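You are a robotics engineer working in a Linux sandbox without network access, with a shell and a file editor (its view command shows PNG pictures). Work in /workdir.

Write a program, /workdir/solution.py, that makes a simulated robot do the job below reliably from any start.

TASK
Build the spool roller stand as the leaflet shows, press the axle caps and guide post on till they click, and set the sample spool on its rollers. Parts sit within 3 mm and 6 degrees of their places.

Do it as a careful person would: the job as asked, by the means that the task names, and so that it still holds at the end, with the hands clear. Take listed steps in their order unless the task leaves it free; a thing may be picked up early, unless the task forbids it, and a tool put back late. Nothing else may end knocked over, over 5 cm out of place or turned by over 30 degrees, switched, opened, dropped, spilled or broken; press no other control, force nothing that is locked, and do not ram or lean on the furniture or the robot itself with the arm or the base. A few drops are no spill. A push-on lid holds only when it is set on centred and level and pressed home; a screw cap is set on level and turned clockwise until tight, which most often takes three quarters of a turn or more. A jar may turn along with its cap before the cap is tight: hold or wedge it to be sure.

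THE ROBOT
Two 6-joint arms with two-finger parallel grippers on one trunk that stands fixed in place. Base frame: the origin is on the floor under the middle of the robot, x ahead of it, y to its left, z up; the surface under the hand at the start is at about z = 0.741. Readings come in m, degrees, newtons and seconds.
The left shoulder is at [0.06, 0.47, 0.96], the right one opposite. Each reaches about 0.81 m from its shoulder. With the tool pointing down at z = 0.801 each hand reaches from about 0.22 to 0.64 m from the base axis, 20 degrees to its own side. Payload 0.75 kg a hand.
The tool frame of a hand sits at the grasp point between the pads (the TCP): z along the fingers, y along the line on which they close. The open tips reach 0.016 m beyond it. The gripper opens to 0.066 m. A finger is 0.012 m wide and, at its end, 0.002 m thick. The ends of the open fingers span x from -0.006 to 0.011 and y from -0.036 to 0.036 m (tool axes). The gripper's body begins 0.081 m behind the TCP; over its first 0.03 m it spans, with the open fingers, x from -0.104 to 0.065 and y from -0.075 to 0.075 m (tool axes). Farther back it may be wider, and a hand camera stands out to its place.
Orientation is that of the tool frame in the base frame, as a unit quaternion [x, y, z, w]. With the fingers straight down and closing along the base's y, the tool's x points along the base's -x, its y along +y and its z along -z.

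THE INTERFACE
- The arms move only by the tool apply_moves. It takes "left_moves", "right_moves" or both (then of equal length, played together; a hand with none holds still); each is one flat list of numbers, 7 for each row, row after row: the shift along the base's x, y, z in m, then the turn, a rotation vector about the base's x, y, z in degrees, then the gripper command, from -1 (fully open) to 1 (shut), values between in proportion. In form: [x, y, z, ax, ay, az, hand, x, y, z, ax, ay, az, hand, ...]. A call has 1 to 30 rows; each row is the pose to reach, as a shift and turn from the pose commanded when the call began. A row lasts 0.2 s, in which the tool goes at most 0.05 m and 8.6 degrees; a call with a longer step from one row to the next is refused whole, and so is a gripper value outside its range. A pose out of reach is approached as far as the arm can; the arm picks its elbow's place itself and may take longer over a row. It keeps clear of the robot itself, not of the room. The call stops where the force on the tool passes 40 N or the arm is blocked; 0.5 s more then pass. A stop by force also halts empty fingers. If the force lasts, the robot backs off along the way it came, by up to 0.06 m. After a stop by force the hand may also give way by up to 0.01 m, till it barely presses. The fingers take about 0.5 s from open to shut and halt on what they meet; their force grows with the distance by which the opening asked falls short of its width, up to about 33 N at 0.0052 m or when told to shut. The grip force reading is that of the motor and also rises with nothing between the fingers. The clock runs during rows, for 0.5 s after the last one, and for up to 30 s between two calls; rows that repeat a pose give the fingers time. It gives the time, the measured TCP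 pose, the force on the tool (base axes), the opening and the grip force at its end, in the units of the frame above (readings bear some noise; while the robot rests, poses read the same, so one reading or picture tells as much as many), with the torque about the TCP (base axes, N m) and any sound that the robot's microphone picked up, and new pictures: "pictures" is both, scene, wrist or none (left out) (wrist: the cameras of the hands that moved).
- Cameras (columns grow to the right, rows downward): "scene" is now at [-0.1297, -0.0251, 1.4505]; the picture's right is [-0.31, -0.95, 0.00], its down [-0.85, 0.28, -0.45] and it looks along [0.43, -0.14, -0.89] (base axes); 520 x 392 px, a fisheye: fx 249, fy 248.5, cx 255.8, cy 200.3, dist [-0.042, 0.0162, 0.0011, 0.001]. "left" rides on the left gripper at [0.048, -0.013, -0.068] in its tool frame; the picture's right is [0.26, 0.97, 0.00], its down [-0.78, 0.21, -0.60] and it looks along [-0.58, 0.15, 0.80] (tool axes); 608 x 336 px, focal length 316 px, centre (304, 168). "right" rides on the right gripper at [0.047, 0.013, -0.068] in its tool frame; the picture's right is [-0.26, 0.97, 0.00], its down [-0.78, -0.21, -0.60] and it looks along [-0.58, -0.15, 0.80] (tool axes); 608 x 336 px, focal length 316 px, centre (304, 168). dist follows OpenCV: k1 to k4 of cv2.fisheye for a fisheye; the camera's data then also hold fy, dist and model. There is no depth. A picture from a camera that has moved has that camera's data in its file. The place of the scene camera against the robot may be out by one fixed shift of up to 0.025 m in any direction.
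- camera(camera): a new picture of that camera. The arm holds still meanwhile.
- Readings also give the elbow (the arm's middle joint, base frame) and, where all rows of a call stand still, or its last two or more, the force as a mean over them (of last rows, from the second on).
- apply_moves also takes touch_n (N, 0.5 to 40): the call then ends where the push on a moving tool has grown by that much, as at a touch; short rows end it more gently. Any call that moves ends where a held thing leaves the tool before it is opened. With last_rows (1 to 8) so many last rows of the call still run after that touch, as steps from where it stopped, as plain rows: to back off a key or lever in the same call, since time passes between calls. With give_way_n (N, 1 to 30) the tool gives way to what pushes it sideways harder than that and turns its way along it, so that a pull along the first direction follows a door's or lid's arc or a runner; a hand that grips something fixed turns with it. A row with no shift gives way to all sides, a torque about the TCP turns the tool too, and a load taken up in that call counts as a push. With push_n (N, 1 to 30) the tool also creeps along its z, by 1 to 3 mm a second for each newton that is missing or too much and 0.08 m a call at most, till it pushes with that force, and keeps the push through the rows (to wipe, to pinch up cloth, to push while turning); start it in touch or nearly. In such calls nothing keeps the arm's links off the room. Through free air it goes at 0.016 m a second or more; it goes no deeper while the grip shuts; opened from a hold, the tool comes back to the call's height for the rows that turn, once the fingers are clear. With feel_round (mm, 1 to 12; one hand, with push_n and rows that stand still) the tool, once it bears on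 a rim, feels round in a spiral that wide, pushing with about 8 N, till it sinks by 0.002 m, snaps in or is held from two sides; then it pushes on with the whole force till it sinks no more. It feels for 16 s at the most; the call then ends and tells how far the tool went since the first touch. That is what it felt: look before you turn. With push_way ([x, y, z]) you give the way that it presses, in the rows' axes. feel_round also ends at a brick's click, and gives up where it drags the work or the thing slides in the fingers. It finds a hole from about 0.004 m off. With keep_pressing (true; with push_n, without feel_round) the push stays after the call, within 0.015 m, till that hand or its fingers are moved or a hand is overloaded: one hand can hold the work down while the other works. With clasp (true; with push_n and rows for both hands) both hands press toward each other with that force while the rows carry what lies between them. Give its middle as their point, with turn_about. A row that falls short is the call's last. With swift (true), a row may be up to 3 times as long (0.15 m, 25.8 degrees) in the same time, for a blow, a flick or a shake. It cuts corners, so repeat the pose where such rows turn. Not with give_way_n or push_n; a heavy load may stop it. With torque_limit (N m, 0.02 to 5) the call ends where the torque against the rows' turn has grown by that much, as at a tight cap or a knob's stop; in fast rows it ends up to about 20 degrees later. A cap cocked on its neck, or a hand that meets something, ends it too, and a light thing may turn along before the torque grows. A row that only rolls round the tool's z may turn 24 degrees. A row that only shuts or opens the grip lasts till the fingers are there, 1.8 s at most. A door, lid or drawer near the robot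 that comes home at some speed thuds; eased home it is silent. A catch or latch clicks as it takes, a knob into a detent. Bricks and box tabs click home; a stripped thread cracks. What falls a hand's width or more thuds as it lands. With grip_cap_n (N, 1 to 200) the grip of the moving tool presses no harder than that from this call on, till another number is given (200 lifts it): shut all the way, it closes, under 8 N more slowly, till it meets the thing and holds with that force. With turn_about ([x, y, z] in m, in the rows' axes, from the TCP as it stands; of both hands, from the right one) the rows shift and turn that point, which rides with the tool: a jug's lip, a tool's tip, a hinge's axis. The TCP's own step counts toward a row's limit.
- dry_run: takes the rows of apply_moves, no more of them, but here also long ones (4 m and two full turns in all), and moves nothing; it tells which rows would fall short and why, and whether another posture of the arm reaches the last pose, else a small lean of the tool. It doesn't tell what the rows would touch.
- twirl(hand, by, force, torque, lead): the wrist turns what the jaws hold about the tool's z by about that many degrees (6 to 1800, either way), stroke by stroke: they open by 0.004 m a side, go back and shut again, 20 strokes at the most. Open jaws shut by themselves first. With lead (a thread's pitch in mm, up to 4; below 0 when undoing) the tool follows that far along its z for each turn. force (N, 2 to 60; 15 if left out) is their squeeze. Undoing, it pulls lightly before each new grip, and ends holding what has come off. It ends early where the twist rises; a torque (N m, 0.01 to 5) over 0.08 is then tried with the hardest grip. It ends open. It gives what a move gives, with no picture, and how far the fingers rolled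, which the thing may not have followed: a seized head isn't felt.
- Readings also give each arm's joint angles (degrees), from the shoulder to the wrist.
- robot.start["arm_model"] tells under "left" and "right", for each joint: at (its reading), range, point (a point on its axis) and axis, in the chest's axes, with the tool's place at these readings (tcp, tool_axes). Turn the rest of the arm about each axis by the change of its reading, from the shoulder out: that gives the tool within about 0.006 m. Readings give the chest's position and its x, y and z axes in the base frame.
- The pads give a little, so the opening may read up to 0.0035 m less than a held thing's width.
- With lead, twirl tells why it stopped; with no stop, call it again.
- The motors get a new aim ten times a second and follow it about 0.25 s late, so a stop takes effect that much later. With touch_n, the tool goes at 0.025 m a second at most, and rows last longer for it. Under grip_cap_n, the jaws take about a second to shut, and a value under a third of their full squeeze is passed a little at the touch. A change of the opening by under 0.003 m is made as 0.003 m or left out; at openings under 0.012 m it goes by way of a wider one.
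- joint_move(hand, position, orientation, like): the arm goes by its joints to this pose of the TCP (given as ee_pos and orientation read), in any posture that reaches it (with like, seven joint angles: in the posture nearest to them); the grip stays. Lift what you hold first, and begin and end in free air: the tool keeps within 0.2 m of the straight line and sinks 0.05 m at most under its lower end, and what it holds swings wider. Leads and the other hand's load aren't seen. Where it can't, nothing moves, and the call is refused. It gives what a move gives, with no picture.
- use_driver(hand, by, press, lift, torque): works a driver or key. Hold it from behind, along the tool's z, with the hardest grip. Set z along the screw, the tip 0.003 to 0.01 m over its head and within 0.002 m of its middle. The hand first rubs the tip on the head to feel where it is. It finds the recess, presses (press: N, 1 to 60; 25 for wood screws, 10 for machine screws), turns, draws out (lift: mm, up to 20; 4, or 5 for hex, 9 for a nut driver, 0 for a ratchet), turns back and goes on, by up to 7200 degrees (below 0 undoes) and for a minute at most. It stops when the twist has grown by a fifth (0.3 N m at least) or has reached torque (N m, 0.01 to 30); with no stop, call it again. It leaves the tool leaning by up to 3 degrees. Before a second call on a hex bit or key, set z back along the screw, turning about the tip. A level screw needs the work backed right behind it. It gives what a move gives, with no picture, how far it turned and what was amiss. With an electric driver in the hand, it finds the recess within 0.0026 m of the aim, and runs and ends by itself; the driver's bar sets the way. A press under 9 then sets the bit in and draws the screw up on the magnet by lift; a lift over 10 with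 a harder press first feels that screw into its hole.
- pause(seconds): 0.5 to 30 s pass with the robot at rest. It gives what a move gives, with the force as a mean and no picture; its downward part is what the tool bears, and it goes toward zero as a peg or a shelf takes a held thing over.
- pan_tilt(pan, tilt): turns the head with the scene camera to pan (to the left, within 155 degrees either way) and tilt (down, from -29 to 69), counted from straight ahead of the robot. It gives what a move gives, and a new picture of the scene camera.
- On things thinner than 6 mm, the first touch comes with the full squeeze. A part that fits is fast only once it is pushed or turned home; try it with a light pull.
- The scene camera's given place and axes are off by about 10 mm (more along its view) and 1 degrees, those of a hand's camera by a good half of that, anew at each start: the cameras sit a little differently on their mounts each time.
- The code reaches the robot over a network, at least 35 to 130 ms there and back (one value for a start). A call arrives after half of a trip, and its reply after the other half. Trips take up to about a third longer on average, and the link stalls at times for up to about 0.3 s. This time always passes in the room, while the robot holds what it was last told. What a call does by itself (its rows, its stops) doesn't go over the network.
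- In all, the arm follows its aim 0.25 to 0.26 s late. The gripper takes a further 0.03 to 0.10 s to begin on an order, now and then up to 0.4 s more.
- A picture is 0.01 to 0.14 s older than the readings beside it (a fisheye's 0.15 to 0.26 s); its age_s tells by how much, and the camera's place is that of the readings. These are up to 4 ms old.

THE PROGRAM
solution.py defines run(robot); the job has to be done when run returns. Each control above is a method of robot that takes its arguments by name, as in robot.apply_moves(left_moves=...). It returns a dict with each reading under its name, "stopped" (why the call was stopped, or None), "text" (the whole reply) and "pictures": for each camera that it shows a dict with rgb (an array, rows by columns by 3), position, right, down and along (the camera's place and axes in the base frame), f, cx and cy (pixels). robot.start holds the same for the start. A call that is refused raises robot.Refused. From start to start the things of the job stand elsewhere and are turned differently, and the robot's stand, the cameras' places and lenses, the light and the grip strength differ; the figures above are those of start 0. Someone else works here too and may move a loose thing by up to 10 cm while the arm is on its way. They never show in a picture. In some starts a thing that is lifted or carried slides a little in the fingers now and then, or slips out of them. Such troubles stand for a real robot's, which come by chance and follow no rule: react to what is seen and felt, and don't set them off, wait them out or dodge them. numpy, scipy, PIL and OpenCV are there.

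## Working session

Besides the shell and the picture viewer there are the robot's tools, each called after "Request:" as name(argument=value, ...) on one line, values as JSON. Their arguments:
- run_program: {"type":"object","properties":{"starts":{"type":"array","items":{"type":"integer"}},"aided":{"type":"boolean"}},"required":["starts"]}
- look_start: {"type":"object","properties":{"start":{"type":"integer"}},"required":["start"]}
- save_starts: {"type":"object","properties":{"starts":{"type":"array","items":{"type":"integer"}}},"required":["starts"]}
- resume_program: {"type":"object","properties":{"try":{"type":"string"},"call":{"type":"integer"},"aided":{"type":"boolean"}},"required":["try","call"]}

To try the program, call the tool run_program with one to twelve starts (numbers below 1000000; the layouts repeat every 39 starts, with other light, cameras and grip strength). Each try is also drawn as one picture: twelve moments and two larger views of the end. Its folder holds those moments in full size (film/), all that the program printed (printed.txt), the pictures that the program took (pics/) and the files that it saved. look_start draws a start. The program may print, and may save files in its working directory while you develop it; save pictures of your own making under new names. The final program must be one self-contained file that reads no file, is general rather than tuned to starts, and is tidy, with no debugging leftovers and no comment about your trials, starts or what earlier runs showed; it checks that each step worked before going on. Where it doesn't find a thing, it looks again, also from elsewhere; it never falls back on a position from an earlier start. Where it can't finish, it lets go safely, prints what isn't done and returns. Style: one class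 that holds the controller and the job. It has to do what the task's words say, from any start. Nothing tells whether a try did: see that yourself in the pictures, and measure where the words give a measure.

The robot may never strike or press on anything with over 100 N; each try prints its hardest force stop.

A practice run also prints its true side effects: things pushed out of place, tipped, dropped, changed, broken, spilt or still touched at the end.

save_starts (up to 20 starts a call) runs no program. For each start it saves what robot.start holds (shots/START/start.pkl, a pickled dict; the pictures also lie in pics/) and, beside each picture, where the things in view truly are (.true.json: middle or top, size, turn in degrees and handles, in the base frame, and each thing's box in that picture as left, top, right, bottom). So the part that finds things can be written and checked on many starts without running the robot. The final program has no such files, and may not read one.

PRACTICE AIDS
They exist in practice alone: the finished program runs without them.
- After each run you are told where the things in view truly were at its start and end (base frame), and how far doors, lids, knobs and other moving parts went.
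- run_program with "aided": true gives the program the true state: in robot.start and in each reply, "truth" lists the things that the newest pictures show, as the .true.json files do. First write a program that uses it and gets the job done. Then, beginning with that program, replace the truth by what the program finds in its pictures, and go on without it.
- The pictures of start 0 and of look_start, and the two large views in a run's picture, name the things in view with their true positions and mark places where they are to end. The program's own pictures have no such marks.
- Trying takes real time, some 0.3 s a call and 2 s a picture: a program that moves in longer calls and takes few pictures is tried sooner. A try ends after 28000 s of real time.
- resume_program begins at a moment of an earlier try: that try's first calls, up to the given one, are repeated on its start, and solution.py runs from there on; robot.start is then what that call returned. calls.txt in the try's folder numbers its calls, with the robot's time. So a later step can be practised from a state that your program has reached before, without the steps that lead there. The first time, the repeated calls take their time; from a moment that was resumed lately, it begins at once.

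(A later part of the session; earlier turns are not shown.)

```bash
cd /workdir && ./build.sh && cat > /tmp/q.py <<'E'
exec(open('/workdir/solution.py').read()); import re
D=pickle.load(open('runs/089_start8/body.pkl','rb')); _print(D[0][2][:330]); R=[]
for side,G,t in D:
    m=re.search(r"row (\d+): the arm would meet the robot's body; short by ([\d.]+)",t)
    if not m or int(m[1])<4: continue
    T=pose(X*(-.012*(int(m[1])-3)+float(m[2])))@G
    P=np.vstack([apply(T,s.points) for s in hand_shapes(66)]); R.append((T,P,chain(side,inverse(side,T))[4,:3,3]))
_print(len(R))
for top in np.arange(.80,.93,.01):
    f=np.array([P[P[:,2]<top][:,0].min() if (P[:,2]<top).any() else np.nan for T,P,w in R]); _print(f'{top:.2f}',np.nanpercentile(f*1000,[10,25,50,75,90,100]).round(),np.isnan(f).sum(),end=';')
pickle.dump(R,open('/tmp/R.pkl','wb'))
E
python3 /tmp/q.py
```

```text
left hand would fall short: row 3, 4, 5, 6, 7, 8, 9, 10, 11, 12, 13, 14, 15, 16, 17, 18, 19, 20, 21, 22, 23, 24, 25, 26, 27, 28, 29, 30 (row 3: joint 6 at its end (1 is at the shoulder); short by 0.036 m and 22.0 degrees; no clear posture reaches the last pose from here)
76
0.80 [177. 183. 192. 196. 202. 229.] 28;0.81 [166. 176. 185. 190. 194. 229.] 20;0.82 [159. 171. 179. 182. 185. 214.] 10;0.83 [145. 159. 171. 175. 176. 200.] 2;0.84 [132. 148. 161. 169. 172. 186.] 1;0.85 [127. 143. 155. 162. 166. 177.] 0;0.86 [117. 136. 148. 157. 162. 168.] 0;0.87 [113. 132. 143. 154. 159. 165.] 0;0.88 [109. 128. 138. 149. 157. 164.] 0;0.89 [104. 123. 134. 145. 156. 164.] 0;0.90 [101. 117. 130. 144. 155. 164.] 0;0.91 [ 81. 109. 129. 141. 154. 164.] 0;0.92 [ 77. 107. 128. 141. 153. 164.] 0;
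```

```bash
cd /workdir && python3 - <<'E'
exec(open('/workdir/tools/ed.py').read())
sub("FOOTPRINT = make_shape(","TRUNK = make_shape(20, unseen=[box(-100, 178, -600, 600, 800, 870)])\nFOOTPRINT = make_shape(")
sub("self.robot, self.table, self.things, self.fence, self.snaps = robot, 0.741, [], [], 0","self.robot, self.table, self.things, self.fence, self.snaps = robot, 0.741, [], [(TRUNK, np.eye(4))], 0")
sub("self.fence = [(LEAFLET, behind @ pose(Y * (depth + 5 * MM)))]","self.fence.append((LEAFLET, behind @ pose(Y * (depth + 5 * MM))))")
E
cat > tools/x17.py <<'E'

_feed = Builder.feed
def tru(b, arm):
    b.robot.camera(camera='scene'); T = LAST.truth; b.look(arm); T = T + LAST.truth; B = [t for t in T if t['name'] == 'roller stand base'][0]
    F = inv(pose([*B['centre'][:2], B['foot_top_z'][0]], Z * B['yaw'] * DEG)); P = [apply(F, t['centre']) / MM - [0, 60, 24] for t in T if t['name'] == 'steel axle']
    return f"{min(P, key=norm).round()} F{np.round(b.reply[arm.side + '_contact_force'])} H{np.round(b.reply[b.other(arm).side + '_contact_force'])} yaw{B['yaw']}"
def feed(self, arm, goals, way, limit, helper=None):
    if limit < 6: return _feed(self, arm, goals, way, limit, helper)
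    axis = arm.load.pose.copy(); G = goals[0]; centre = apply(self.base.pose, np.array([36, 60, 24]) * MM); trim = np.zeros(3)
    def go(force, turn=(0, 0, 0)):
        nonlocal trim
        out = apply(arm.pose - G, FINGERTIPS) @ way
        given = apply(helper.pose - forward(helper.side, helper.stay), FINGERTIPS) * [1, 1, 0]
        g = pose(centre + given) @ pose(turn=self.base.pose[:3, :3] @ np.radians(turn)) @ pose(-centre - given) @ pose(way * (out - .5 * MM) + given - way * (given @ way)) @ G
        if force != getattr(self, 'f', 0): self.brace(helper, 0.6 * force * way - Z * HOLD_DOWN)
        self.f = force; arm.push = wrench(-way * force); self.drive(arm, inverse(arm.side, pose(trim) @ g), free=False)
        m = apply(arm.pose - g, FINGERTIPS); trim = np.clip(trim - .3 * (m - way * (m @ way)), -3 * MM, 3 * MM)
    for f in range(2, 23, 2): go(f)
    print('dbg A', tru(self, arm))
    for k in range(3):
        for a in (7, 15, 7, 0, -7, -15, -7, 0): go(22, (a, 0, 0))
        print('dbg twist', tru(self, arm))
    for k in range(2):
        for a in (2, 4, 0, -2, -4, 0) * 2: go(22, (0, 0, a))
        print('dbg yaw', tru(self, arm))
    for k in range(2):
        for a in (2, 4, 0, -2, -4, 0) * 2: go(22, (0, a, 0))
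        print('dbg pitch', tru(self, arm))
    raise KeyError
Builder.feed = feed
E
python3 tools/resume.py 088_start0 6 tools/x17.py
```

```text
088_start0 call 640
```

Request:
resume_program(try="088_start0", call=640, aided=true)

```text
start 0: the program ran to its end; ended at 1154 s after 193 calls; force stops 1, the hardest at 40 N; side effects: none; picture: runs/090_start0/film.png
truly, at the start (base frame, m): roller stand base middle [0.49, -0.024, 0.754], turned 17.0 degrees; blue bearing middle [0.387, 0.23, 0.761], turned -175.0 degrees; blue bearing middle [0.394, 0.158, 0.761], turned -175.0 degrees; blue bearing middle [0.452, 0.236, 0.761], turned -175.0 degrees; blue bearing middle [0.458, 0.164, 0.761], turned -175.0 degrees; flanged roller middle [0.525, 0.207, 0.763], turned -175.0 degrees; flanged roller middle [0.594, 0.213, 0.763], turned -175.0 degrees; steel axle middle [0.35, -0.217, 0.759], turned -3.0 degrees; steel axle middle [0.403, -0.218, 0.759], turned -3.0 degrees; small sample spool middle [0.511, -0.218, 0.815], turned -2.0 degrees; black axle cap middle [0.423, 0.355, 0.75], turned 75.0 degrees; filament guide post middle [0.327, 0.022, 0.775], turned -114.0 degrees; axle rack middle [0.458, -0.217, 0.75], turned -92.0 degrees; bearing rack middle [0.495, 0.204, 0.752], turned -85.0 degrees; planet gear middle [0.514, -0.374, 0.754], turned -84.0 degrees; ring gear middle [0.411, -0.477, 0.753], turned -91.0 degrees
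truly, at the end (base frame, m): roller stand base middle [0.351, 0.0, 0.754], turned -104.0 degrees; blue bearing middle [0.418, 0.021, 0.765], turned -14.0 degrees; blue bearing middle [0.402, -0.045, 0.776], turned 173.0 degrees; blue bearing middle [0.341, 0.04, 0.765], turned -13.0 degrees; flanged roller middle [0.409, -0.013, 0.769], turned -35.0 degrees; flanged roller middle [0.332, 0.004, 0.764], turned 166.0 degrees; steel axle middle [0.391, -0.096, 0.765], turned -102.0 degrees; steel axle middle [0.411, -0.219, 0.759], turned -2.0 degrees; small sample spool middle [0.522, -0.216, 0.815], turned 177.0 degrees; filament guide post middle [0.39, 0.297, 0.775], turned -30.0 degrees; axle rack middle [0.466, -0.217, 0.75], turned -91.0 degrees; planet gear middle [0.514, -0.374, 0.754], turned -84.0 degrees; ring gear middle [0.411, -0.477, 0.753], turned -91.0 degrees; bearing rack middle [0.496, 0.204, 0.752], turned -85.0 degrees; planet gear middle [0.538, -0.449, 0.754], turned -91.0 degrees; blue t-shirt middle [0.501, 0.656, 0.763], its own corners (two of the hem, then the upper outer ends) [[0.45, 0.634, 0.744], [0.505, 0.662, 0.743], [0.532, 0.594, 0.742], [0.459, 0.772, 0.743]], the middle of its top edge [0.547, 0.691, 0.743], 22% lying open
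trouble: 6 stopped (right hand): the held thing left the tool; the commanded pose is now the measured one
trouble: 6 stopped in row 3 (right hand): the force on the tool passed its limit at 40 N (the readings are from after the stop); the commanded pose is now the measured one
trouble: 6 the base does not show where it should be
trouble: 6 the base does not show where it should be
trouble: 6 the base does not show where it should be
trouble: 6 the base does not show where it should be
trouble: 6 the base does not show where it should be
EXC RuntimeError(RuntimeError('the base does not show where it should be')) ['build:1777', 'persist:1767']
190 calls 27 pics 1153.5 s; real 247
```

```bash
cd /workdir && python3 tools/ev.py 090 0 9999 '^(PRINT dbg [Atyp]|TEXT)' y
```

```text
17 TEXT stopped (right hand): the held thing left the tool; the commanded pose is now the measured one 
120 dbg A [87 1 3] F[-5 -22 5] H[4 15 21] yaw-105 
130 TEXT stopped in row 3 (right hand): the force on the tool passed its limit at 40 N (the readings are from after the stop); the commanded pose is now the measured one 
```

```bash
cd /workdir && cat > tools/tr.py <<'E'
# tr.py RUN lo hi side: fingertip position (base frame of the stand), force, width per call
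import sys; A=sys.argv[1:]; exec(open('/workdir/solution.py').read()); exec(open('/workdir/tools/st.py').read())
d=sorted(glob.glob(f'/workdir/runs/{A[0]}*'),key=len)[0]; L=pickle.load(open(d+'/log.pkl','rb')); lo,hi,h=int(A[1]),int(A[2]),A[3]
b=state(A[0],next(iter(L['states']))); f=[f for f in L['fits'] if f['views'][0][0]<=lo][-1]; B=[t[1] for t in f['things'] if t[0]=='base'][0]; R0=None
for i in range(lo,hi,int(A[4]) if A[4:] else 1):
    n,_,r=L['calls'][i]
    if isinstance(r,str) or n=='camera': continue
    T=inv(B)@forward(h,read_joints(h,r)+b.arms[h].offset); R0=T if R0 is None else R0
    print(i,n[0],*(apply(T,FINGERTIPS)/MM).round(1),'r',*(gap(R0,T)[3:]/DEG).round().astype(int),'F',*(B[:3,:3].T@r[h+'_contact_force']).round().astype(int),'w',round(r[h+'_grip_width']*1000,1),end='; ')
E
python3 tools/tr.py 090 112 142 right; python3 tools/ev.py 090 130 175 | cut -c1-90; python3 tools/tr.py 088_start0 740 762 right
```

```text
112 j 134.0 60.5 29.8 r 0 0 0 F 15 0 3 w 12.8; 113 j 133.9 60.8 28.9 r 0 0 -1 F 25 -3 4 w 13.0; 114 j 133.8 60.9 28.9 r 0 0 -1 F 26 -4 4 w 12.8; 115 j 133.6 61.3 28.5 r 0 0 -1 F 24 -2 3 w 13.0; 116 j 133.3 61.2 28.7 r 0 0 0 F 25 -2 4 w 13.0; 117 j 133.0 61.0 28.7 r 0 0 0 F 23 1 4 w 13.0; 120 j 132.8 60.9 28.8 r 0 0 0 F 19 3 -2 w 13.0; 121 a 130.3 62.1 30.3 r 7 0 -1 F 13 5 -1 w 13.0; 122 a 129.7 62.7 30.1 r 15 0 -1 F 15 5 -1 w 13.0; 123 j 129.6 62.6 30.1 r 15 0 -1 F 30 -3 2 w 13.0; 124 a 129.0 60.9 29.7 r 8 0 -1 F 32 -3 3 w 13.0; 125 j 128.9 61.2 30.1 r 7 0 -1 F 28 -2 3 w 13.0; 126 a 128.5 60.7 29.6 r 0 0 -1 F 30 -3 4 w 13.0; 127 a 128.0 61.1 30.0 r -6 0 -1 F 32 -6 6 w 13.0; 128 j 127.7 61.3 30.3 r -6 0 0 F 29 -3 3 w 13.0; 129 a 118.8 63.3 45.5 r -13 1 1 F 1 0 1 w 13.0; 130 j 119.4 63.5 45.4 r -13 1 1 F 1 1 0 w 13.0; 131 j 119.8 63.2 45.6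 r -13 1 1 F 2 -1 -1 w 13.0; 132 a 120.4 63.2 45.5 r -13 1 1 F 3 -1 -1 w 13.0; 133 j 120.5 63.3 45.5 r -13 1 1 F 1 -1 -1 w 13.0; 134 j 120.5 63.3 45.5 r -13 1 1 F 1 -2 -1 w 13.0; 135 j 120.5 63.3 45.5 r -13 1 1 F 2 -1 -1 w 13.0; 136 j 120.5 63.3 45.5 r -13 1 1 F 1 0 -2 w 13.0; 137 a 119.8 63.1 45.6 r -13 1 1 F 1 -1 -1 w 22.0; 138 j 120.4 63.1 45.7 r -13 1 1 F -3 1 -4 w 22.0; 139 j 121.4 65.1 59.7 r -13 1 1 F -1 0 -4 w 22.0; 140 j 120.8 69.6 76.1 r -13 1 1 F -1 0 -3 w 22.0; 141 j 121.1 71.6 90.8 r -13 1 1 F 0 0 -3 w 22.0; 130 TEXT stopped in row 3 (right hand): the force on the tool passed its limit at 40 N (th
132 trouble: 6 stopped in row 3 (right hand): the force on the tool passed its limit at 40
132 > free_hands 
132 > release left 
137 > release right 
148 f15 conf base .56/602 d [1 6.2 .4 .1 0 2.1] err[-8.6 1.1 1.1] 
148 > mount 6 
151 f16 lies base .64/575 d [.8 -.1 -.3 .1 .1 .5] err[-7.8 1 .8] 
154 f17 tie base NONE 
154 trouble: 6 the base does not show where it should be 
154 > free_hands 
157 f18 conf base .56/594 d [-.8 .1 .2 0 -.1 -.5] err[-8.6 1.1 1] 
157 > mount 6 
160 f19 lies base .66/577 d [.7 .2 -.2 .1 .1 .6] err[-7.9 1.4 .8] 
163 f20 tie base NONE 
163 trouble: 6 the base does not show where it should be 
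163 > free_hands 
166 f21 conf base .54/592 d [-.8 -.3 .3 0 -.1 -.5] err[-8.8 1 1.1] 
166 > mount 6 
169 f22 lies base .63/577 d [1.2 .7 -.5 .1 .1 .4] err[-7.6 1.7 .6] 
172 f23 tie base NONE 
172 trouble: 6 the base does not show where it should be 
172 > free_hands 
175 f24 conf base .54/595 d [-.9 -.4 .4 0 -.1 -.4] err[-8.4 1.3 1] 
175 > mount 6 
740 j 134.0 60.7 28.8 r 0 0 0 F 25 -2 3 w 13.0; 741 j 133.9 60.7 28.8 r 0 0 0 F 25 -1 3 w 13.0; 742 j 133.2 60.8 28.9 r 0 0 0 F 30 -2 3 w 13.0; 743 j 133.0 60.7 29.0 r 0 0 0 F 30 -3 4 w 13.0; 744 j 132.7 60.8 29.0 r 0 0 0 F 32 -3 3 w 13.0; 745 j 132.6 60.9 29.1 r 0 0 0 F 32 -4 5 w 13.0; 746 j 132.1 61.2 29.1 r 0 0 0 F 37 -4 4 w 13.0; 747 j 131.6 61.2 29.3 r 0 0 0 F 35 -4 4 w 13.0; 748 j 131.1 61.4 29.4 r 0 0 0 F 39 -5 5 w 13.0; 749 j 130.2 61.4 29.6 r 0 0 0 F 37 -3 5 w 13.0; 750 j 130.4 61.3 29.3 r 0 0 0 F 2 -1 -1 w 13.0; 751 j 130.5 61.1 29.3 r 0 0 0 F 2 0 -1 w 13.0; 752 j 130.6 60.9 29.3 r 0 0 0 F 2 -1 -1 w 13.0; 753 a 131.0 61.1 29.5 r 0 0 0 F 1 -1 -2 w 13.0; 754 j 131.0 61.1 29.5 r 0 0 0 F 1 -1 -2 w 13.0; 755 j 131.0 61.1 29.5 r 0 0 0 F 1 -2 -1 w 13.0; 756 j 131.0 61.1 29.5 r 0 0 0 F 2 0 -1 w 13.0; 757 j 131.0 61.0 29.5 r 0 0 0 F 2 0 -1 w 13.0; 758 a 131.2 61.8 29.6 r 0 0 0 F 0 0 -1 w 22.0; 759 j 131.4 60.9 30.5 r 0 0 0 F -3 1 -3 w 22.0; 760 j 129.8 60.2 46.1 r 0 0 0 F -3 2 -4 w 22.0; 761 j 129.6 59.5 60.2 r 0 0 0 F 0 1 -4 w 22.0; 
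```

```bash
cd /workdir && python3 - <<'E'
import pickle,glob
L=pickle.load(open('runs/090_start0/log.pkl','rb'))
for i in (119,):
    tr=L['calls'][i][2]['truth']; tr=tr['things'] if isinstance(tr,dict) else tr
    for t in tr:
        if t['name'] in('roller stand base','blue bearing','flanged roller','steel axle'): print(t['name'][:8],t['centre'],t['yaw'],t['tilt'],t['foot_top_z'])
E
python3 tools/tr.py 090 100 131 left 6; python3 tools/pics.py 090 2 1 119 147
```

```text
roller s [0.349, -0.004, 0.754] -105.0 1 [0.741, 0.768]
blue bea [0.416, 0.015, 0.765] -23.0 89 [0.752, 0.778]
blue bea [0.339, 0.036, 0.765] -22.0 89 [0.752, 0.778]
flanged  [0.407, -0.019, 0.765] -18.0 89 [0.744, 0.785]
flanged  [0.33, 0.002, 0.765] 180.0 89 [0.748, 0.782]
steel ax [0.385, -0.104, 0.768] 169.0 88 [0.754, 0.781]
steel ax [0.403, -0.218, 0.759] -3.0 90 [0.75, 0.768]
100 j -39.0 57.8 11.6 r 0 0 0 F -2 5 18 w 32.2; 106 j -38.8 57.8 11.7 r 0 0 0 F -4 4 18 w 32.2; 112 j -39.2 57.7 11.6 r 0 0 0 F -10 2 20 w 32.2; 124 a -42.0 57.4 10.6 r 0 0 0 F -16 0 22 w 32.2; 130 j -46.1 57.6 8.6 r 0 1 0 F -2 -2 4 w 32.4; 
```

View /workdir/v/a.png

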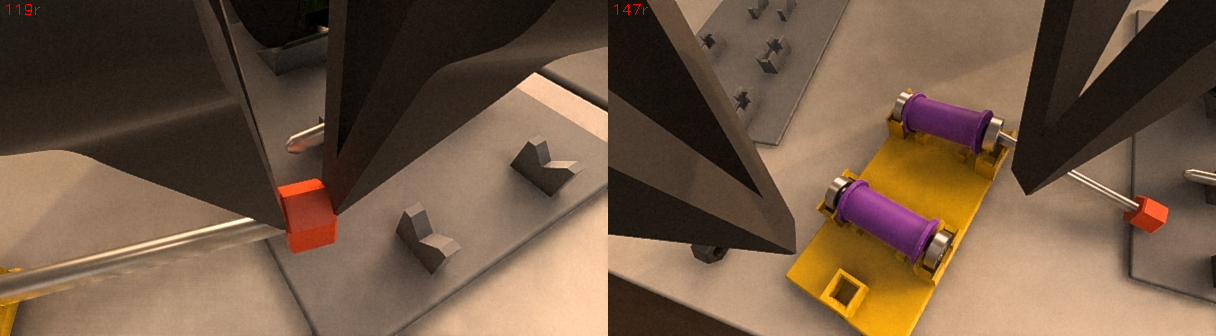

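```bash
cd /workdir && cat > tools/ofit.py <<'E'
exec(open('/workdir/solution.py').read()); exec(open('/workdir/tools/st.py').read())
def load(run):
    d=sorted(glob.glob(f'/workdir/runs/{run}*'),key=len)[0]; L=pickle.load(open(d+'/log.pkl','rb')); L['run']=run; return L
def at_call(L,i,side):
    b=state(L['run'],next(iter(L['states']))); f=[f for f in L['fits'] if f['views'][0][0]<=i][-1]
    for t,(n,T,on,lost) in zip(b.things,f['things']): t.pose,t.on,t.lost=T,None if on is None else b.things[on],lost
    b.shift(b.things[f['n']],f['pose']); r=L['calls'][i][2]
    for a in b.arms.values(): a.load=None
    b.read([c[2] for c in L['calls'][:i] if c[0]!='camera' and not isinstance(c[2],str)][-1]); b.robot=Record(camera=lambda **k:r)
    return b,b.look(b.arms[side]),f
E
cat > /tmp/q.py <<'E'
exec(open('/workdir/tools/ofit.py').read())
L=load('090'); cams=[i for i,c in enumerate(L['calls']) if c[0]=='camera' and 'right' in c[2]['pictures'] and i<=119]
for i in cams[-2:]:
    b,v,f=at_call(L,i,'right'); a=b.parts[6]; arm=b.arms['right']; a.pose=arm.pose@inv(f['hands']['right'][0])@a.pose; B=inv(b.base.pose)
    print(i,'believed head,tip',apply(B@a.pose,[[.049,0,0],[-.052,0,0]]).ravel()/MM)
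    m=b.recheck(a,[v],certainty((3,3,3,5,5,5),a.pose,arm.pose@pose(FINGERTIPS))); print(' seen',m and m.support,apply(B@a.pose,[[.049,0,0],[-.052,0,0]]).ravel()/MM)
    r=b.things[1]; P=r.pose; m=b.recheck(r,[v],certainty((5,5,5,2,2,3))); C=P@inv(r.pose); print(' rack',m and m.support,apply(B@C@a.pose,[[.049,0,0],[-.052,0,0]]).ravel()/MM)
E
python3 /tmp/q.py
```

```text
82 believed head,tip [152.99  57.39  23.82  52.03  57.46  20.89]
 seen 0.7619047619047619 [153.36  57.41  23.78  52.79  61.1   15.14]
 rack 0.7816901408450704 [152.03  57.73  23.74  51.42  61.8   15.86]
119 believed head,tip [132.95  61.11  23.93  31.95  61.33  24.16]
 seen 0.832 [133.39  61.56  23.18  32.49  63.91  19.26]
 rack 0.8267401960548441 [131.97  62.3   22.67  31.05  64.56  19.21]
```

```bash
cd /workdir && python3 - <<'E'
exec(open('/workdir/tools/ed.py').read())
sub("pinches((-36, y, 13), Y, 32, [-lean]","pinches((-34, y, 20), Y, 32, [-lean]")
f='/workdir/tools/x17.py'; s=open(f).read()
a=s.index('def tru'); b=s.index('def feed(')
s=s[:a]+'''def tru(b, arm):
    b.look(b.other(arm)); T = LAST.truth; b.look(arm); T = T + LAST.truth; B = [t for t in T if t['name'] == 'roller stand base'][0]; o = ''
    F = inv(pose([*B['centre'][:2], B['foot_top_z'][0]], Z * B['yaw'] * DEG))
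    for n, x in ('steel axle', 50), ('blue bearing', 36), ('flanged roller', 0):
        P = [np.r_[apply(F, t['centre']) / MM - [0, 60, 24], t['tilt'] - 90] for t in T if t['name'] == n]
        if P: o += str(min(P, key=lambda p: norm(p[:3] - X * x)).round())
    return f"{o} F{norm(b.reply[arm.side + '_contact_force']):.0f} B{B['centre'][1]*1000:.0f},{B['yaw']},{B['tilt']},{np.diff(B['foot_top_z'])[0]*1000:.0f}"
'''+s[b:]
s=s.replace("0.6 * force * way","min(force, strength(helper.side, centre, way)) * way")
a=s.index('    for f in range(2, 23'); b=s.index('    raise KeyError')
s=s[:a]+'''    f = 0
    for top in 14, 18, 22:
        while f < top: f += 2; go(f)
        print('dbg A', top, tru(self, arm))
        for a in (4, 8, 4, 0, -4, -8, -4, 0): go(f, (a, 0, 0))
        print('dbg twist', tru(self, arm))
        for a in (-1, -2, -3, -3, -1.5, 0): go(f, (0, a, 0))
        print('dbg pitch', tru(self, arm))
        for a in (1.5, 3, 0, -1.5, -3, 0): go(f, (0, 0, a))
        print('dbg yaw', tru(self, arm))
'''+s[b:]
s=s.replace("        given = apply","        if out < 3 * MM: print('dbg A end', force, turn, tru(self, arm)); raise KeyError\n        given = apply")
s+="\nBuilder.persist = lambda s, a, n: [a() for _ in range(3)] if 0 else _persist(s, a, 2)\n"
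s="\n_persist = Builder.persist"+s
open(f,'w').write(s)
E
python3 tools/resume.py 088_start0 6 tools/x17.py
```

```text
088_start0 call 640
```

Request:
resume_program(try="088_start0", call=640, aided=true)

```text
start 0: the program ran to its end; ended at 1280 s after 306 calls; force stops 0; side effects: none; picture: runs/091_start0/film.png
truly, at the start (base frame, m): roller stand base middle [0.49, -0.024, 0.754], turned 17.0 degrees; blue bearing middle [0.387, 0.23, 0.761], turned -175.0 degrees; blue bearing middle [0.394, 0.158, 0.761], turned -175.0 degrees; blue bearing middle [0.452, 0.236, 0.761], turned -175.0 degrees; blue bearing middle [0.458, 0.164, 0.761], turned -175.0 degrees; flanged roller middle [0.525, 0.207, 0.763], turned -175.0 degrees; flanged roller middle [0.594, 0.213, 0.763], turned -175.0 degrees; steel axle middle [0.35, -0.217, 0.759], turned -3.0 degrees; steel axle middle [0.403, -0.218, 0.759], turned -3.0 degrees; small sample spool middle [0.511, -0.218, 0.815], turned -2.0 degrees; black axle cap middle [0.423, 0.355, 0.75], turned 75.0 degrees; filament guide post middle [0.327, 0.022, 0.775], turned -114.0 degrees; axle rack middle [0.458, -0.217, 0.75], turned -92.0 degrees; bearing rack middle [0.495, 0.204, 0.752], turned -85.0 degrees; planet gear middle [0.514, -0.374, 0.754], turned -84.0 degrees; ring gear middle [0.411, -0.477, 0.753], turned -91.0 degrees
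truly, at the end (base frame, m): roller stand base middle [0.317, -0.02, 0.754], turned -109.0 degrees; blue bearing middle [0.386, -0.004, 0.765], turned -42.0 degrees; blue bearing middle [0.32, -0.027, 0.758], turned 16.0 degrees; blue bearing middle [0.31, 0.021, 0.765], turned -18.0 degrees; blue bearing middle [0.287, -0.048, 0.765], turned 162.0 degrees; flanged roller middle [0.36, -0.041, 0.768], turned -87.0 degrees; flanged roller middle [0.298, -0.014, 0.764], turned 161.0 degrees; steel axle middle [0.341, -0.075, 0.755], turned -138.0 degrees; steel axle middle [0.403, -0.218, 0.759], turned -3.0 degrees; small sample spool middle [0.511, -0.218, 0.815], turned -2.0 degrees; black axle cap middle [0.423, 0.355, 0.75], turned 75.0 degrees; black axle cap middle [0.287, 0.117, 0.75], turned 85.0 degrees; filament guide post middle [0.39, 0.297, 0.775], turned -30.0 degrees; ring gear middle [0.411, -0.477, 0.753], turned -91.0 degrees; planet gear middle [0.538, -0.449, 0.754], turned -91.0 degrees; gearbox base middle [0.473, -0.703, 0.779], turned -91.0 degrees
trouble: 6 stopped in row 2 (right hand): the held thing left the tool; the commanded pose is now the measured one
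trouble: 6 the axle is nowhere to be seen
EXC RuntimeError(RuntimeError('the axle is nowhere to be seen')) ['build:1777', '<lambda>:1822', 'persist:1767']
303 calls 53 pics 1279.6 s; real 431
```

```bash
cd /workdir && python3 tools/ev.py 091 0 9999 '^(PRINT dbg [Atyp]|TEXT)' y
```

```text
91 dbg A 14 [89 -1 3 -1][-36 1 0 -1][-1 1 0 -1] F22 B-4,-105.0,1,27 
106 dbg twist [87 -1 4 -2][35 -1 5 -11][-1 0 -1 0] F10 B-4,-105.0,0,25 
116 dbg pitch [87 -1 4 -2][34 0 5 -10][-1 1 -1 0] F9 B-4,-105.0,0,25 
127 dbg yaw [87 -2 3 -3][34 0 5 -9][-1 0 -1 0] F11 B-4,-105.0,0,25 
133 dbg A 18 [87 -2 3 -3][34 -1 6 -9][-1 0 -1 0] F19 B-4,-105.0,0,25 
148 dbg twist [81 -1 8 -7][30 -1 13 -4][-1 0 2 -8] F11 B-4,-105.0,0,25 
160 dbg pitch [82 -2 7 -8][31 -1 14 -3][-1 0 2 -8] F11 B-3,-105.0,0,26 
171 dbg yaw [82 -2 8 -9][30 -1 16 -2][-1 0 3 -10] F11 B-3,-105.0,0,26 
177 dbg A 22 [82 -2 8 -9][30 -1 16 -2][-1 0 3 -10] F18 B-3,-105.0,0,26 
181 TEXT stopped in row 2 (right hand): the held thing left the tool; the commanded pose is now the measured one 
```

```bash
cd /workdir && for d in runs/0[4-8]*; do awk -v d=$(basename $d | cut -c2-3) '/pinches\(\((36|35|34|-?[0-9]+), y/ {s=$0; sub(/.*pinches/,"",s); print substr(s,1,52) "\t" d}' $d/solution.py; done | sort -u | awk -F'\t' '{a[$1]=a[$1]" "$2} END{for(k in a) print k, substr(a[k],1,40)}'; ls tools | tr '\n' ' '; ls *.md *.txt 2>/dev/null
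```

```text
((36, y, 13), Y, 32, (36,)), key=lambda g: strain('r  63
((50, y, 24), X, 14, range(-48, 49, 6), -4.4, spare=  59
((-14, y, 23), at(turn=X * roll)[:3, 1], 24, [-lean]  80
((36, y, 14), X, 14, [36], spare=8)[0]  60
((-36, y, 12), X, 14, (-48, -36, 36, 48)):  59
((0, y / MM, 38), X, 0, (-10, 0, 10), spare=0)  68 69 70 71 72 73 74 75 76
((0, y, 35), Y, 8, [20]), key=lambda g: strain('righ  62
((-36, y, 13), Y, 32, [-lean], cost=(54 - lean) / 12  65 66 67 85 86 87 88 89
an1.py an2.py an3.py an4.py an5.py an6.py crop.py dev.py drv.py e1.py e2.py e3.py e4.py ed.py edge.py ev.py exlib.py fake.py fd.sh feas.py feas2.py feas3.py feas4.py feas5.py fit_finger.py fit_parts.py fitbase.py fits.py frc.py hook.py lay.py lay2.py mini.py mkviews.py mock.py models_dev.py mont.py noise.py noise2.py ofit.py ov.sh pics.py refit.py replay.py rerun.py resume.py sagfit.py st.py t_detect.py top.py tr.py vis0.py x1.py x10.py x10b.py x11.py x12.py x12b.py x13.py x13b.py x14.py x15.py x16.py x17.py x2.py x3.py x4.py x5.py x6.py x6b.py x7.py x7b.py x8.py x8b.py x9.py x9b.py xr.py 
```

```bash
cd /workdir && python3 - <<'E'
f='/workdir/tools/x17.py'; s=open(f).read()
s=s[:s.index('def feed(')]+'''def feed(self, arm, goals, way, limit, helper=None):
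    if limit < 6: return _feed(self, arm, goals, way, limit, helper)
    G = goals[0]; B = self.base.pose; centre = apply(B, np.array([36, 60, 24]) * MM); trim = np.zeros(3); head = apply(B, np.array([68, 60, 23.8]) * MM)
    def given(): return apply(helper.pose - forward(helper.side, helper.stay), FINGERTIPS) * [1, 1, 0]
    def left(): return (apply(arm.pose - G, FINGERTIPS) - given()) @ way
    def go(force, share=1, stride=.5 * MM, wig=0):
        nonlocal trim
        out = left(); h = share * RISE * MM * ((out + 18 * MM) / (90 * MM)) ** 3
        g = pose(way * (out - stride) + given() + Z * h) @ pose(head, -B[:3, 1] * (h / (out + 32 * MM) + share * EXTRA * DEG + wig * DEG)) @ pose(-head) @ G
        if force != getattr(self, 'f', 0): self.brace(helper, min(.8 * force, strength(helper.side, centre, way)) * way - Z * HOLD_DOWN)
        self.f = force; arm.push = wrench(-way * force); self.drive(arm, inverse(arm.side, pose(trim) @ g), free=False)
        m = apply(arm.pose - g, FINGERTIPS); trim = np.clip(trim - .3 * (m - way * (m @ way)), -3 * MM, 3 * MM)
    print('dbg A0', tru(self, arm))
    for sh in .33, .66, 1: go(4, sh)
    print('dbg A4', tru(self, arm)); force, stride, log = 4, .5 * MM, []
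    for k in range(60):
        before = left(); go(force, 1, stride); gain = before - left(); log.append(f'{force:.0f}:{left()/MM:.0f}')
        if k % 4 == 3 and (left() > 55 * MM or k % 12 == 3): print('dbg A', *log, tru(self, arm)); log = []
        if left() < 2 * MM or k > 22 and left() > 60 * MM: break
        force = np.clip(force + np.clip(2 - gain / MM, -3, 2), 0, 25); stride = np.clip(gain, 0.5 * MM, 2 * MM)
    print('dbg A', *log, tru(self, arm))
    raise KeyError
Builder.feed = feed
Builder.persist = lambda s, a, n: _persist(s, a, 2)
RISE, EXTRA = 8, 3
'''
open(f,'w').write(s)
E
python3 tools/resume.py 088_start0 6 tools/x17.py
```

```text
088_start0 call 640
```

Request:
resume_program(try="088_start0", call=640, aided=true)

```text
start 0: the program ran to its end; ended at 1027 s after 118 calls; force stops 0; side effects: none; picture: runs/092_start0/film.png
truly, at the start (base frame, m): roller stand base middle [0.49, -0.024, 0.754], turned 17.0 degrees; blue bearing middle [0.387, 0.23, 0.761], turned -175.0 degrees; blue bearing middle [0.394, 0.158, 0.761], turned -175.0 degrees; blue bearing middle [0.452, 0.236, 0.761], turned -175.0 degrees; blue bearing middle [0.458, 0.164, 0.761], turned -175.0 degrees; flanged roller middle [0.525, 0.207, 0.763], turned -175.0 degrees; flanged roller middle [0.594, 0.213, 0.763], turned -175.0 degrees; steel axle middle [0.35, -0.217, 0.759], turned -3.0 degrees; steel axle middle [0.403, -0.218, 0.759], turned -3.0 degrees; small sample spool middle [0.511, -0.218, 0.815], turned -2.0 degrees; black axle cap middle [0.423, 0.355, 0.75], turned 75.0 degrees; filament guide post middle [0.327, 0.022, 0.775], turned -114.0 degrees; axle rack middle [0.458, -0.217, 0.75], turned -92.0 degrees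; bearing rack middle [0.495, 0.204, 0.752], turned -85.0 degrees; planet gear middle [0.514, -0.374, 0.754], turned -84.0 degrees; ring gear middle [0.411, -0.477, 0.753], turned -91.0 degrees
truly, at the end (base frame, m): roller stand base middle [0.348, -0.005, 0.754], turned -105.0 degrees; blue bearing middle [0.415, 0.015, 0.765], turned -15.0 degrees; blue bearing middle [0.397, -0.055, 0.765], turned -12.0 degrees; blue bearing middle [0.338, 0.035, 0.765], turned -15.0 degrees; blue bearing middle [0.319, -0.034, 0.765], turned 165.0 degrees; flanged roller middle [0.406, -0.02, 0.764], turned -15.0 degrees; flanged roller middle [0.329, 0.001, 0.764], turned 165.0 degrees; steel axle middle [0.382, -0.107, 0.76], turned -163.0 degrees; steel axle middle [0.403, -0.218, 0.759], turned -3.0 degrees; small sample spool middle [0.512, -0.218, 0.815], turned -2.0 degrees; filament guide post middle [0.39, 0.297, 0.775], turned -30.0 degrees; axle rack middle [0.458, -0.217, 0.75], turned -92.0 degrees; planet gear middle [0.514, -0.374, 0.754], turned -84.0 degrees; bearing rack middle [0.496, 0.204, 0.752], turned -85.0 degrees; ring gear middle [0.411, -0.477, 0.753], turned -91.0 degrees; planet gear middle [0.594, -0.39, 0.754], turned -77.0 degrees
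trouble: 6 stopped (right hand): the held thing left the tool; the commanded pose is now the measured one
trouble: 6 the axle cannot be gripped
EXC RuntimeError(RuntimeError('the axle cannot be gripped')) ['build:1777', '<lambda>:1820', 'persist:1767']
115 calls 18 pics 1027.3 s; real 141
```

```bash
cd /workdir && python3 tools/ev.py 092 0 9999 '^(PRINT dbg [Atyp]|TEXT)' y
```

```text
62 dbg A0 [92 0 0 0][-36 0 0 0][-1 0 -1 0] F8 B-5,-105.0,0,25 
69 dbg A4 [90 0 4 4][-36 0 0 0][-1 0 -1 0] F11 B-5,-105.0,0,25 
78 dbg A 4:70 6:69 8:69 9:68 [88 0 4 4][-36 0 0 0][-1 0 -1 0] F5 B-5,-105.0,0,25 
82 TEXT stopped (right hand): the held thing left the tool; the commanded pose is now the measured one 
```

```bash
cd /workdir && python3 tools/tr.py 092 63 83 right 2; python3 tools/pics.py 092 3 0.7 61 68 77; sed -i 's/^RISE, EXTRA = .*/RISE, EXTRA = 5, 0/' tools/x17.py; python3 tools/resume.py 088_start0 6 tools/x17.py
```

```text
63 j 138.8 59.8 28.2 r 0 0 0 F 9 -2 3 w 13.0; 65 j 138.3 60.4 33.4 r 0 -4 0 F 11 -3 2 w 13.0; 69 j 137.9 61.3 35.2 r 0 -7 0 F 13 -2 3 w 12.8; 71 j 137.5 61.2 35.3 r 0 -7 0 F 14 -2 2 w 13.0; 73 j 137.5 60.9 35.2 r 0 -7 0 F 8 1 1 w 13.0; 75 j 136.5 60.3 35.3 r 0 -7 0 F 4 3 1 w 13.0; 79 j 136.4 60.2 35.5 r 0 -7 0 F 20 -4 4 w 13.0; 81 j 119.9 54.9 38.8 r 1 -4 1 F -3 1 -1 w 0.0; 088_start0 call 640
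```

Request:
resume_program(try="088_start0", call=640, aided=true)

```text
start 0: the program ran to its end; ended at 1062 s after 199 calls; force stops 0; side effects: rs base is still touched; rs axle is still touched; picture: runs/093_start0/film.png
truly, at the start (base frame, m): roller stand base middle [0.49, -0.024, 0.754], turned 17.0 degrees; blue bearing middle [0.387, 0.23, 0.761], turned -175.0 degrees; blue bearing middle [0.394, 0.158, 0.761], turned -175.0 degrees; blue bearing middle [0.452, 0.236, 0.761], turned -175.0 degrees; blue bearing middle [0.458, 0.164, 0.761], turned -175.0 degrees; flanged roller middle [0.525, 0.207, 0.763], turned -175.0 degrees; flanged roller middle [0.594, 0.213, 0.763], turned -175.0 degrees; steel axle middle [0.35, -0.217, 0.759], turned -3.0 degrees; steel axle middle [0.403, -0.218, 0.759], turned -3.0 degrees; small sample spool middle [0.511, -0.218, 0.815], turned -2.0 degrees; black axle cap middle [0.423, 0.355, 0.75], turned 75.0 degrees; filament guide post middle [0.327, 0.022, 0.775], turned -114.0 degrees; axle rack middle [0.458, -0.217, 0.75], turned -92.0 degrees; bearing rack middle [0.495, 0.204, 0.752], turned -85.0 degrees; planet gear middle [0.514, -0.374, 0.754], turned -84.0 degrees; ring gear middle [0.411, -0.477, 0.753], turned -91.0 degrees
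truly, at the end (base frame, m): roller stand base middle [0.348, -0.002, 0.754], turned -105.0 degrees; blue bearing middle [0.416, 0.018, 0.765], turned -15.0 degrees; blue bearing middle [0.397, -0.051, 0.765], turned -33.0 degrees; blue bearing middle [0.338, 0.038, 0.765], turned -15.0 degrees; flanged roller middle [0.407, -0.016, 0.764], turned -16.0 degrees; flanged roller middle [0.329, 0.004, 0.764], turned 166.0 degrees; steel axle middle [0.401, -0.038, 0.765], turned 22.0 degrees; steel axle middle [0.403, -0.218, 0.759], turned -3.0 degrees; small sample spool middle [0.512, -0.218, 0.815], turned -2.0 degrees; filament guide post middle [0.39, 0.297, 0.775], turned -30.0 degrees; axle rack middle [0.458, -0.217, 0.75], turned -92.0 degrees; bearing rack middle [0.496, 0.204, 0.752], turned -85.0 degrees; planet gear middle [0.514, -0.374, 0.754], turned -84.0 degrees; roller stand leaflet middle [0.784, -0.032, 0.874], turned -91.0 degrees; ring gear middle [0.411, -0.477, 0.753], turned -91.0 degrees
EXC KeyError() ['build:1777', '<lambda>:1820', 'persist:1762', 'mount:1729', 'put_in:1606', 'thread:1581', 'feed:1818']
196 calls 22 pics 1062.3 s; real 287
```

```bash
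cd /workdir && python3 tools/ev.py 093 0 9999 '^(PRINT dbg [Atyp]|TEXT)' y
```

```text
66 dbg A0 [90 0 1 -1][-36 0 0 -1][-1 0 -1 0] F9 B-5,-105.0,1,26 
73 dbg A4 [90 0 4 2][-36 0 0 0][-1 0 -1 0] F11 B-5,-105.0,0,26 
82 dbg A 4:71 6:71 8:70 9:70 [88 0 3 3][-37 0 0 0][-1 0 -1 0] F13 B-5,-105.0,0,25 
92 dbg A 10:70 12:69 14:69 16:68 [88 0 3 2][-36 0 0 0][-1 0 -1 0] F15 B-4,-105.0,0,25 
103 dbg A 16:66 17:65 18:64 18:61 [81 0 3 3][-36 0 0 0][-1 0 -1 0] F27 B-4,-105.0,0,25 
113 dbg A 17:59 18:59 20:59 21:59 [78 -1 2 2][-37 0 0 0][-1 0 -1 0] F22 B-4,-105.0,0,25 
146 dbg A 23:57 24:46 21:41 18:40 18:39 20:39 22:38 23:33 20:26 17:25 18:24 19:23 [44 0 0 1][35 0 0 -6][-1 0 -1 -1] F30 B-3,-105.0,0,25 
196 dbg A 20:23 22:17 19:15 18:12 18:9 17:8 17:7 19:6 20:3 19:1 [21 1 0 2][35 0 0 -7][-2 1 -1 -1] F32 B-2,-105.0,0,25 
```

View /workdir/v/a.png

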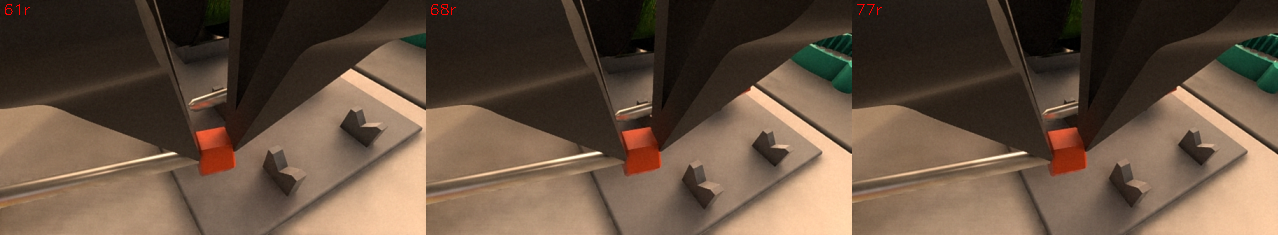

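```bash
cd /workdir && cat > /tmp/e.py <<'E'
exec(open('/workdir/tools/ed.py').read())
sub("    grips=pinches((49, 0, 0), X, 14, range(-30, 30, 10), -5.2, spare=7))","""    grips=[grip for lean in range(-30, 30, 10)
           for grip in pinches((49, 0, 0), X, 14, [lean], -4.7, cost=0.9 - 0.03 * abs(lean), spare=7)])""")
fn('make_step','''
def make_step(kind, seat, way, depth, nose=0 * X, short=0, presses=(), holds=(), ratchets=()):
    """A step of the leaflet: a part's seat on the base, the way out of it and how far out the part is free.

    The part goes in nose first, while the other hand steadies the base by one of the holds, and is let
    go so far short of its seat. One of the presses then drives it home, helped by one of the ratchets.
    """
    return Record(kind=kind, seat=seat, way=way, depth=depth * MM, nose=nose * MM, short=short * MM,
                  presses=presses, holds=holds, ratchets=ratchets)


def withdrawn(step, out):
    """The motion that takes a part so far out of its seat.

    An axle goes in with its nose dipped, or it would drive the near bearing up out of its pocket.
    """
    pivot = pose(step.seat[:3, 3]) @ at(35)
    dip = 3 * min(out / (90 * MM), 1) ** 2 * (step.kind is AXLE)
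    return pivot @ at(turn=-Y * dip) @ inv(pivot) @ pose(step.way * out)
''')
sub("T = self.base.pose @ pose(step.way * out) @ seat","T = self.base.pose @ withdrawn(step, out) @ seat")
sub("at(1, y, 23.8)","at(1, y, 23.5)")
fn('feed','''
    def jolt(self, arm, force):
        """Adds a force to the hand's push for a moment."""
        beyond = arm.aim + lead(arm.side, arm.q, wrench(force)) + sag(arm.side, arm.q)
        self.send(arm, [beyond, arm.aim])

    def feed(self, arm, step, home, end, limit, helper=None):
        """Pushes a step's part in till it is so far out, snaps or sticks; returns how far out it is then.

        Home is the tool's pose on the base with the part in its seat. The soft arm would swerve if it were
        just sent beyond what stops it, so slow going is turned into a straight push, up to a limit in newtons.
        """
        def place(out):
            given = apply(helper.pose - forward(helper.side, helper.stay), FINGERTIPS) * [1, 1, 0] if helper else 0
            return pose(given) @ self.base.pose @ withdrawn(step, out) @ home

        way, snaps = self.base.pose[:3, :3] @ step.way, self.snaps
        out = least = apply(arm.pose - place(0), FINGERTIPS) @ way
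        force, stride, trim, stalls = 0, MM, np.zeros(3), 0
        while out > end and self.snaps == snaps and stalls < (9 if helper and limit > 12 else 1):
            try:
                if helper:
                    self.brace(helper, min(0.8 * force, strength(helper.side, helper.pose[:3, 3], way) - 1) * way
                               - Z * HOLD_DOWN)
                arm.push = wrench(-way * force)
                self.drive(arm, inverse(arm.side, pose(trim) @ place(out - stride)), free=False)
                if stalls and force >= limit:
                    self.jolt(arm, -way * min(4 + 2 * stalls, 12))
            except RuntimeError:
                if arm.load:
                    self.check_grip(arm)
                force, stalls = 0.6 * force, stalls + 1
            gain = apply(place(out) - arm.pose, FINGERTIPS) @ way
            out -= gain
            aside = apply(arm.pose - place(out), FINGERTIPS)
            print('dbg feed', f'{force:.0f}{"j" * bool(stalls and force >= limit)}:{out / MM:.1f}', *[(self.base.pose[:3, :3].T @ aside / MM).round(1)[1:]] * int(norm(aside) > 1.5 * MM))
            if norm(aside) > 12 * MM:
                break
            least, stalls = (out, 0) if out < least - MM else (least, stalls + (force >= limit))
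            trim = np.clip(trim - 0.3 * aside * (gain < 4 * MM), -3 * MM, 3 * MM)
            force = np.clip(force + np.clip(2 - gain / MM, -3, 2), 0, limit)
            stride = np.clip(gain, 0.5 * MM, 2 * MM)
        return out
''')
sub("self.feed(arm, [self.base.pose @ at(z=-12) @ grip.tool], Z, 32)","self.feed(arm, step, grip.tool, -12 * MM, 32)")
fn('thread','''
    def thread(self, arm, number, seat):
        """Pushes an axle through the near bearing and the roller, and lets go; tells whether it found the bore."""
        step, known = STEPS[number], self.base.pose
        backing = self.backing(number, known, arm.side)
        if not backing:
            raise RuntimeError('no hand can hold the base')
        helper = self.hold_base(backing)
        self.shift(self.base, known)
        self.recheck(self.base, [self.look(arm)], SLID)
        axle, home = arm.load, self.holding_at(arm, seat)
        if not axle.on:
            self.offer(arm, step, seat)
            if self.feed(arm, step, home, step.depth - 5 * MM, 5, helper) < step.depth - 2.5 * MM:
                axle.on = self.base
        if axle.on:
            out = self.feed(arm, step, home, step.short + MM, min(24, thrust(step, known, arm.side)), helper)
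            axle.pose, arm.load = self.base.pose @ pose(step.way * out) @ seat, None
            self.release(arm)
        else:
            self.ease_off()
            self.advance(arm, step, seat, step.depth + RUN_UP, stride=4 * MM, free=False)
        self.release(helper)
        return bool(axle.on)
''')
fsub('/workdir/tools/fd.sh',"s/ \\[/:/; s/\\] //","s/ \\[/(/; s/\\] */)/; s/ *$//; s/TEXT stopped//; s/ hand//; s/the //g")
E
python3 /tmp/e.py && ./build.sh; python3 tools/ev.py 088_start0 776 821 | cut -c1-80;  python3 tools/ev.py 088_start0 1029 1062 | cut -c1-80; sed -n '/^def fit/,/^def /p' src/50_vision.py | head -70
```

```text
776 f220 tie base .66/412 d [-.7 .4 0 .1 0 -.2] err[-8.8 1.7 .9] 
776 f221 lies axle .58/314 d [-1.4 -6.4 .1 5.6 3.4 -2.1] err[-4.8 -1.2 7.4] tilt
776 seat 6 [87.4 -.2 -1.1] 5.2 
776 > seize axle axle 
780 f222 seiz base NONE 
780 > refind base 
780 > find base 
787 f225 find base .81/584 d [-.5 -.3 .2 -.1 -.1 0] err[-9.8 1.7 1.4] 
791 f227 seiz base NONE 
791 > refind base 
791 > find base 
798 f230 find base .81/584 d [-.1 -.2 .5 -.1 -.1 .2] err[-9.6 1.8 1.6] 
802 f232 seiz base NONE 
802 > refind base 
802 > find base 
809 f235 find base .78/590 d [-.2 -.5 .4 0 -.2 .2] err[-9.4 1.5 1.6] 
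813 f237 seiz base NONE 
813 > refind base 
813 > find base 
820 f240 find base .77/584 d [.1 -.1 .5 -.1 -.1 0] err[-9.5 1.8 1.6] 
820 trouble: 6 the axle cannot be gripped 
820 > free_hands 
1029 f269 tie base .59/375 d [.1 .8 .3 .1 -.2 -.6] err[-8.6 2.2 .9] 
1029 f270 lies axle .53/329 d [-3.3 -11.6 -1.8 7.1 -4.9 -1.5] err[-5 -1 7.2] til
1029 seat 6 [83 1.7 -5.3] 8.6 
1029 > seize axle axle 
1033 f271 seiz base .58/113 d [-9.1 2.2 -.3 .1 0 .8] err[-17.8 3.6 .3] 
1033 f272 seiz axle .65/109 d [.5 1 -.3 0 0 .2] err[-12.2 2.8 6.5] tilt 82 
1036 f273 seiz base NONE 
1036 > refind base 
1036 > find base 
1043 f278 find base .80/609 d [-.3 -.6 .4 -.1 -.2 .1] err[-9.5 1.5 1.3] 
1047 f280 seiz base .59/113 d [-8.8 2.3 -.3 .1 0 1] err[-18.3 3.8 1] 
1047 f281 seiz axle .67/111 d [.2 -.1 -.3 0 0 .1] err[-12.2 3 6.5] tilt 82 
1047 > close_on right axle 
1058 > release right 
1062 trouble: 6 the fingers missed the axle 
1062 > free_hands 
def fit(sights, guess, prior, reaches, jolt=np.zeros(6)):
    """Fits one pose to sights: a view, the group of bodies that it shows, and others that may be in the way."""
    T = moved(guess, jolt)
    for reach in reaches:
        matches = []
        for view, group, others in sights:
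            for number, (shape, offset) in enumerate(group):
                edges = visible_edges(view, shape, T @ offset, [*others, *placed(group[:number] + group[number + 1:], T)])
                edges.points = apply(offset, edges.points)
                matches.append((view, edges, *find_edges(view, edges, T, reach)))
        worth = np.concatenate([match[3] for match in matches])
        for _ in range(4):
            misfit, rows = map(np.concatenate, zip(*[edge_equations(v, e, T, found) for v, e, found, _ in matches]))
            weights = worth / (1 + (4 * misfit / reach) ** 2) / (reach / 2) ** 2
            information = rows.T @ (rows * weights[:, None])
            T = moved(T, -np.linalg.solve(information + prior, rows.T @ (weights * misfit) + prior @ gap(guess, T)))
    counted = np.concatenate([edges.outer * edges.size for _, edges, _, _ in matches])
    agreeing = counted[(worth > 0) & (np.abs(misfit) < 1)].sum()
    return Record(pose=T, information=information, shown=counted.sum(), support=agreeing / max(counted.sum(), 1))


def certainty(spreads, T=np.eye(4), axes=None):
```

```bash
cd /workdir && cat > /tmp/e.py <<'E'
exec(open('/workdir/tools/ed.py').read())
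sub("def withdrawn(step, out):","def withdrawn(step, out, dip=3):")
sub('''    dip = 3 * min(out / (90 * MM), 1) ** 2 * (step.kind is AXLE)
''','''    dip *= min(out / (90 * MM), 1) ** 2 * (step.kind is AXLE)
''')
sub("            for member in filter(None, (thing.on, thing)):","            for member in [thing.on] * (thing.on not in (None, self.base)) + [thing]:")
sub('''        tail = -0.6 * step.nose
        if thing.on is self.base and self.lies_in(thing, self.base, inv(self.base.pose) @ thing.pose, tail):
''','''        tail, T = -0.6 * step.nose, inv(self.base.pose) @ thing.pose
        if step.kind is AXLE:
            T = withdrawn(step, T[0, 3] - step.seat[0, 3], -7) @ frame(step.seat[:3, 3], T[:3, 2] * (Y + Z), np.cross(T[:3, 2], X))
        if thing.on is self.base and self.lies_in(thing, self.base, T, tail):
''')
sub("4, 4, 4), thing.pose, thing.pose)","4, 4, 4), thing.pose, thing.pose @ pose(-focus))")
sub('''    counted = np.concatenate([edges.outer * edges.size for _, edges, _, _ in matches])
    agreeing = counted[(worth > 0) & (np.abs(misfit) < 1)].sum()
    return Record(pose=T, information=information, shown=counted.sum(), support=agreeing / max(counted.sum(), 1))''','''    counted, own = np.hstack([np.outer((1, edges.own), edges.outer * edges.size) for _, edges, _, _ in matches])
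    agreeing = (worth > 0) & (np.abs(misfit) < 1)
    support = max(agreeing @ counted / max(counted.sum(), 1), agreeing @ own / (own.sum() + 20))
    return Record(pose=T, information=information, shown=counted.sum(), support=support)''')
sub("                edges.points = apply(offset, edges.points)\n","                edges.points, edges.own = apply(offset, edges.points), number == 0\n")
E
python3 /tmp/e.py && ./build.sh; python3 - <<'E'
import cv2,glob,numpy as np
F=sorted(glob.glob('/workdir/runs/088_start1/pics/*.png'),key=lambda f:int(f.split('/')[-1].split('_')[0]))[-12:]
im=[cv2.putText(cv2.resize(cv2.imread(f),None,fx=.5,fy=.5,interpolation=cv2.INTER_AREA),f.split('/')[-1][:-4],(3,12),0,.45,(0,0,255)) for f in F]
cv2.imwrite('/workdir/v/a.png',np.vstack([np.hstack(im[i:i+4]) for i in (0,4,8)]))
E
```

```text
(no output)
```

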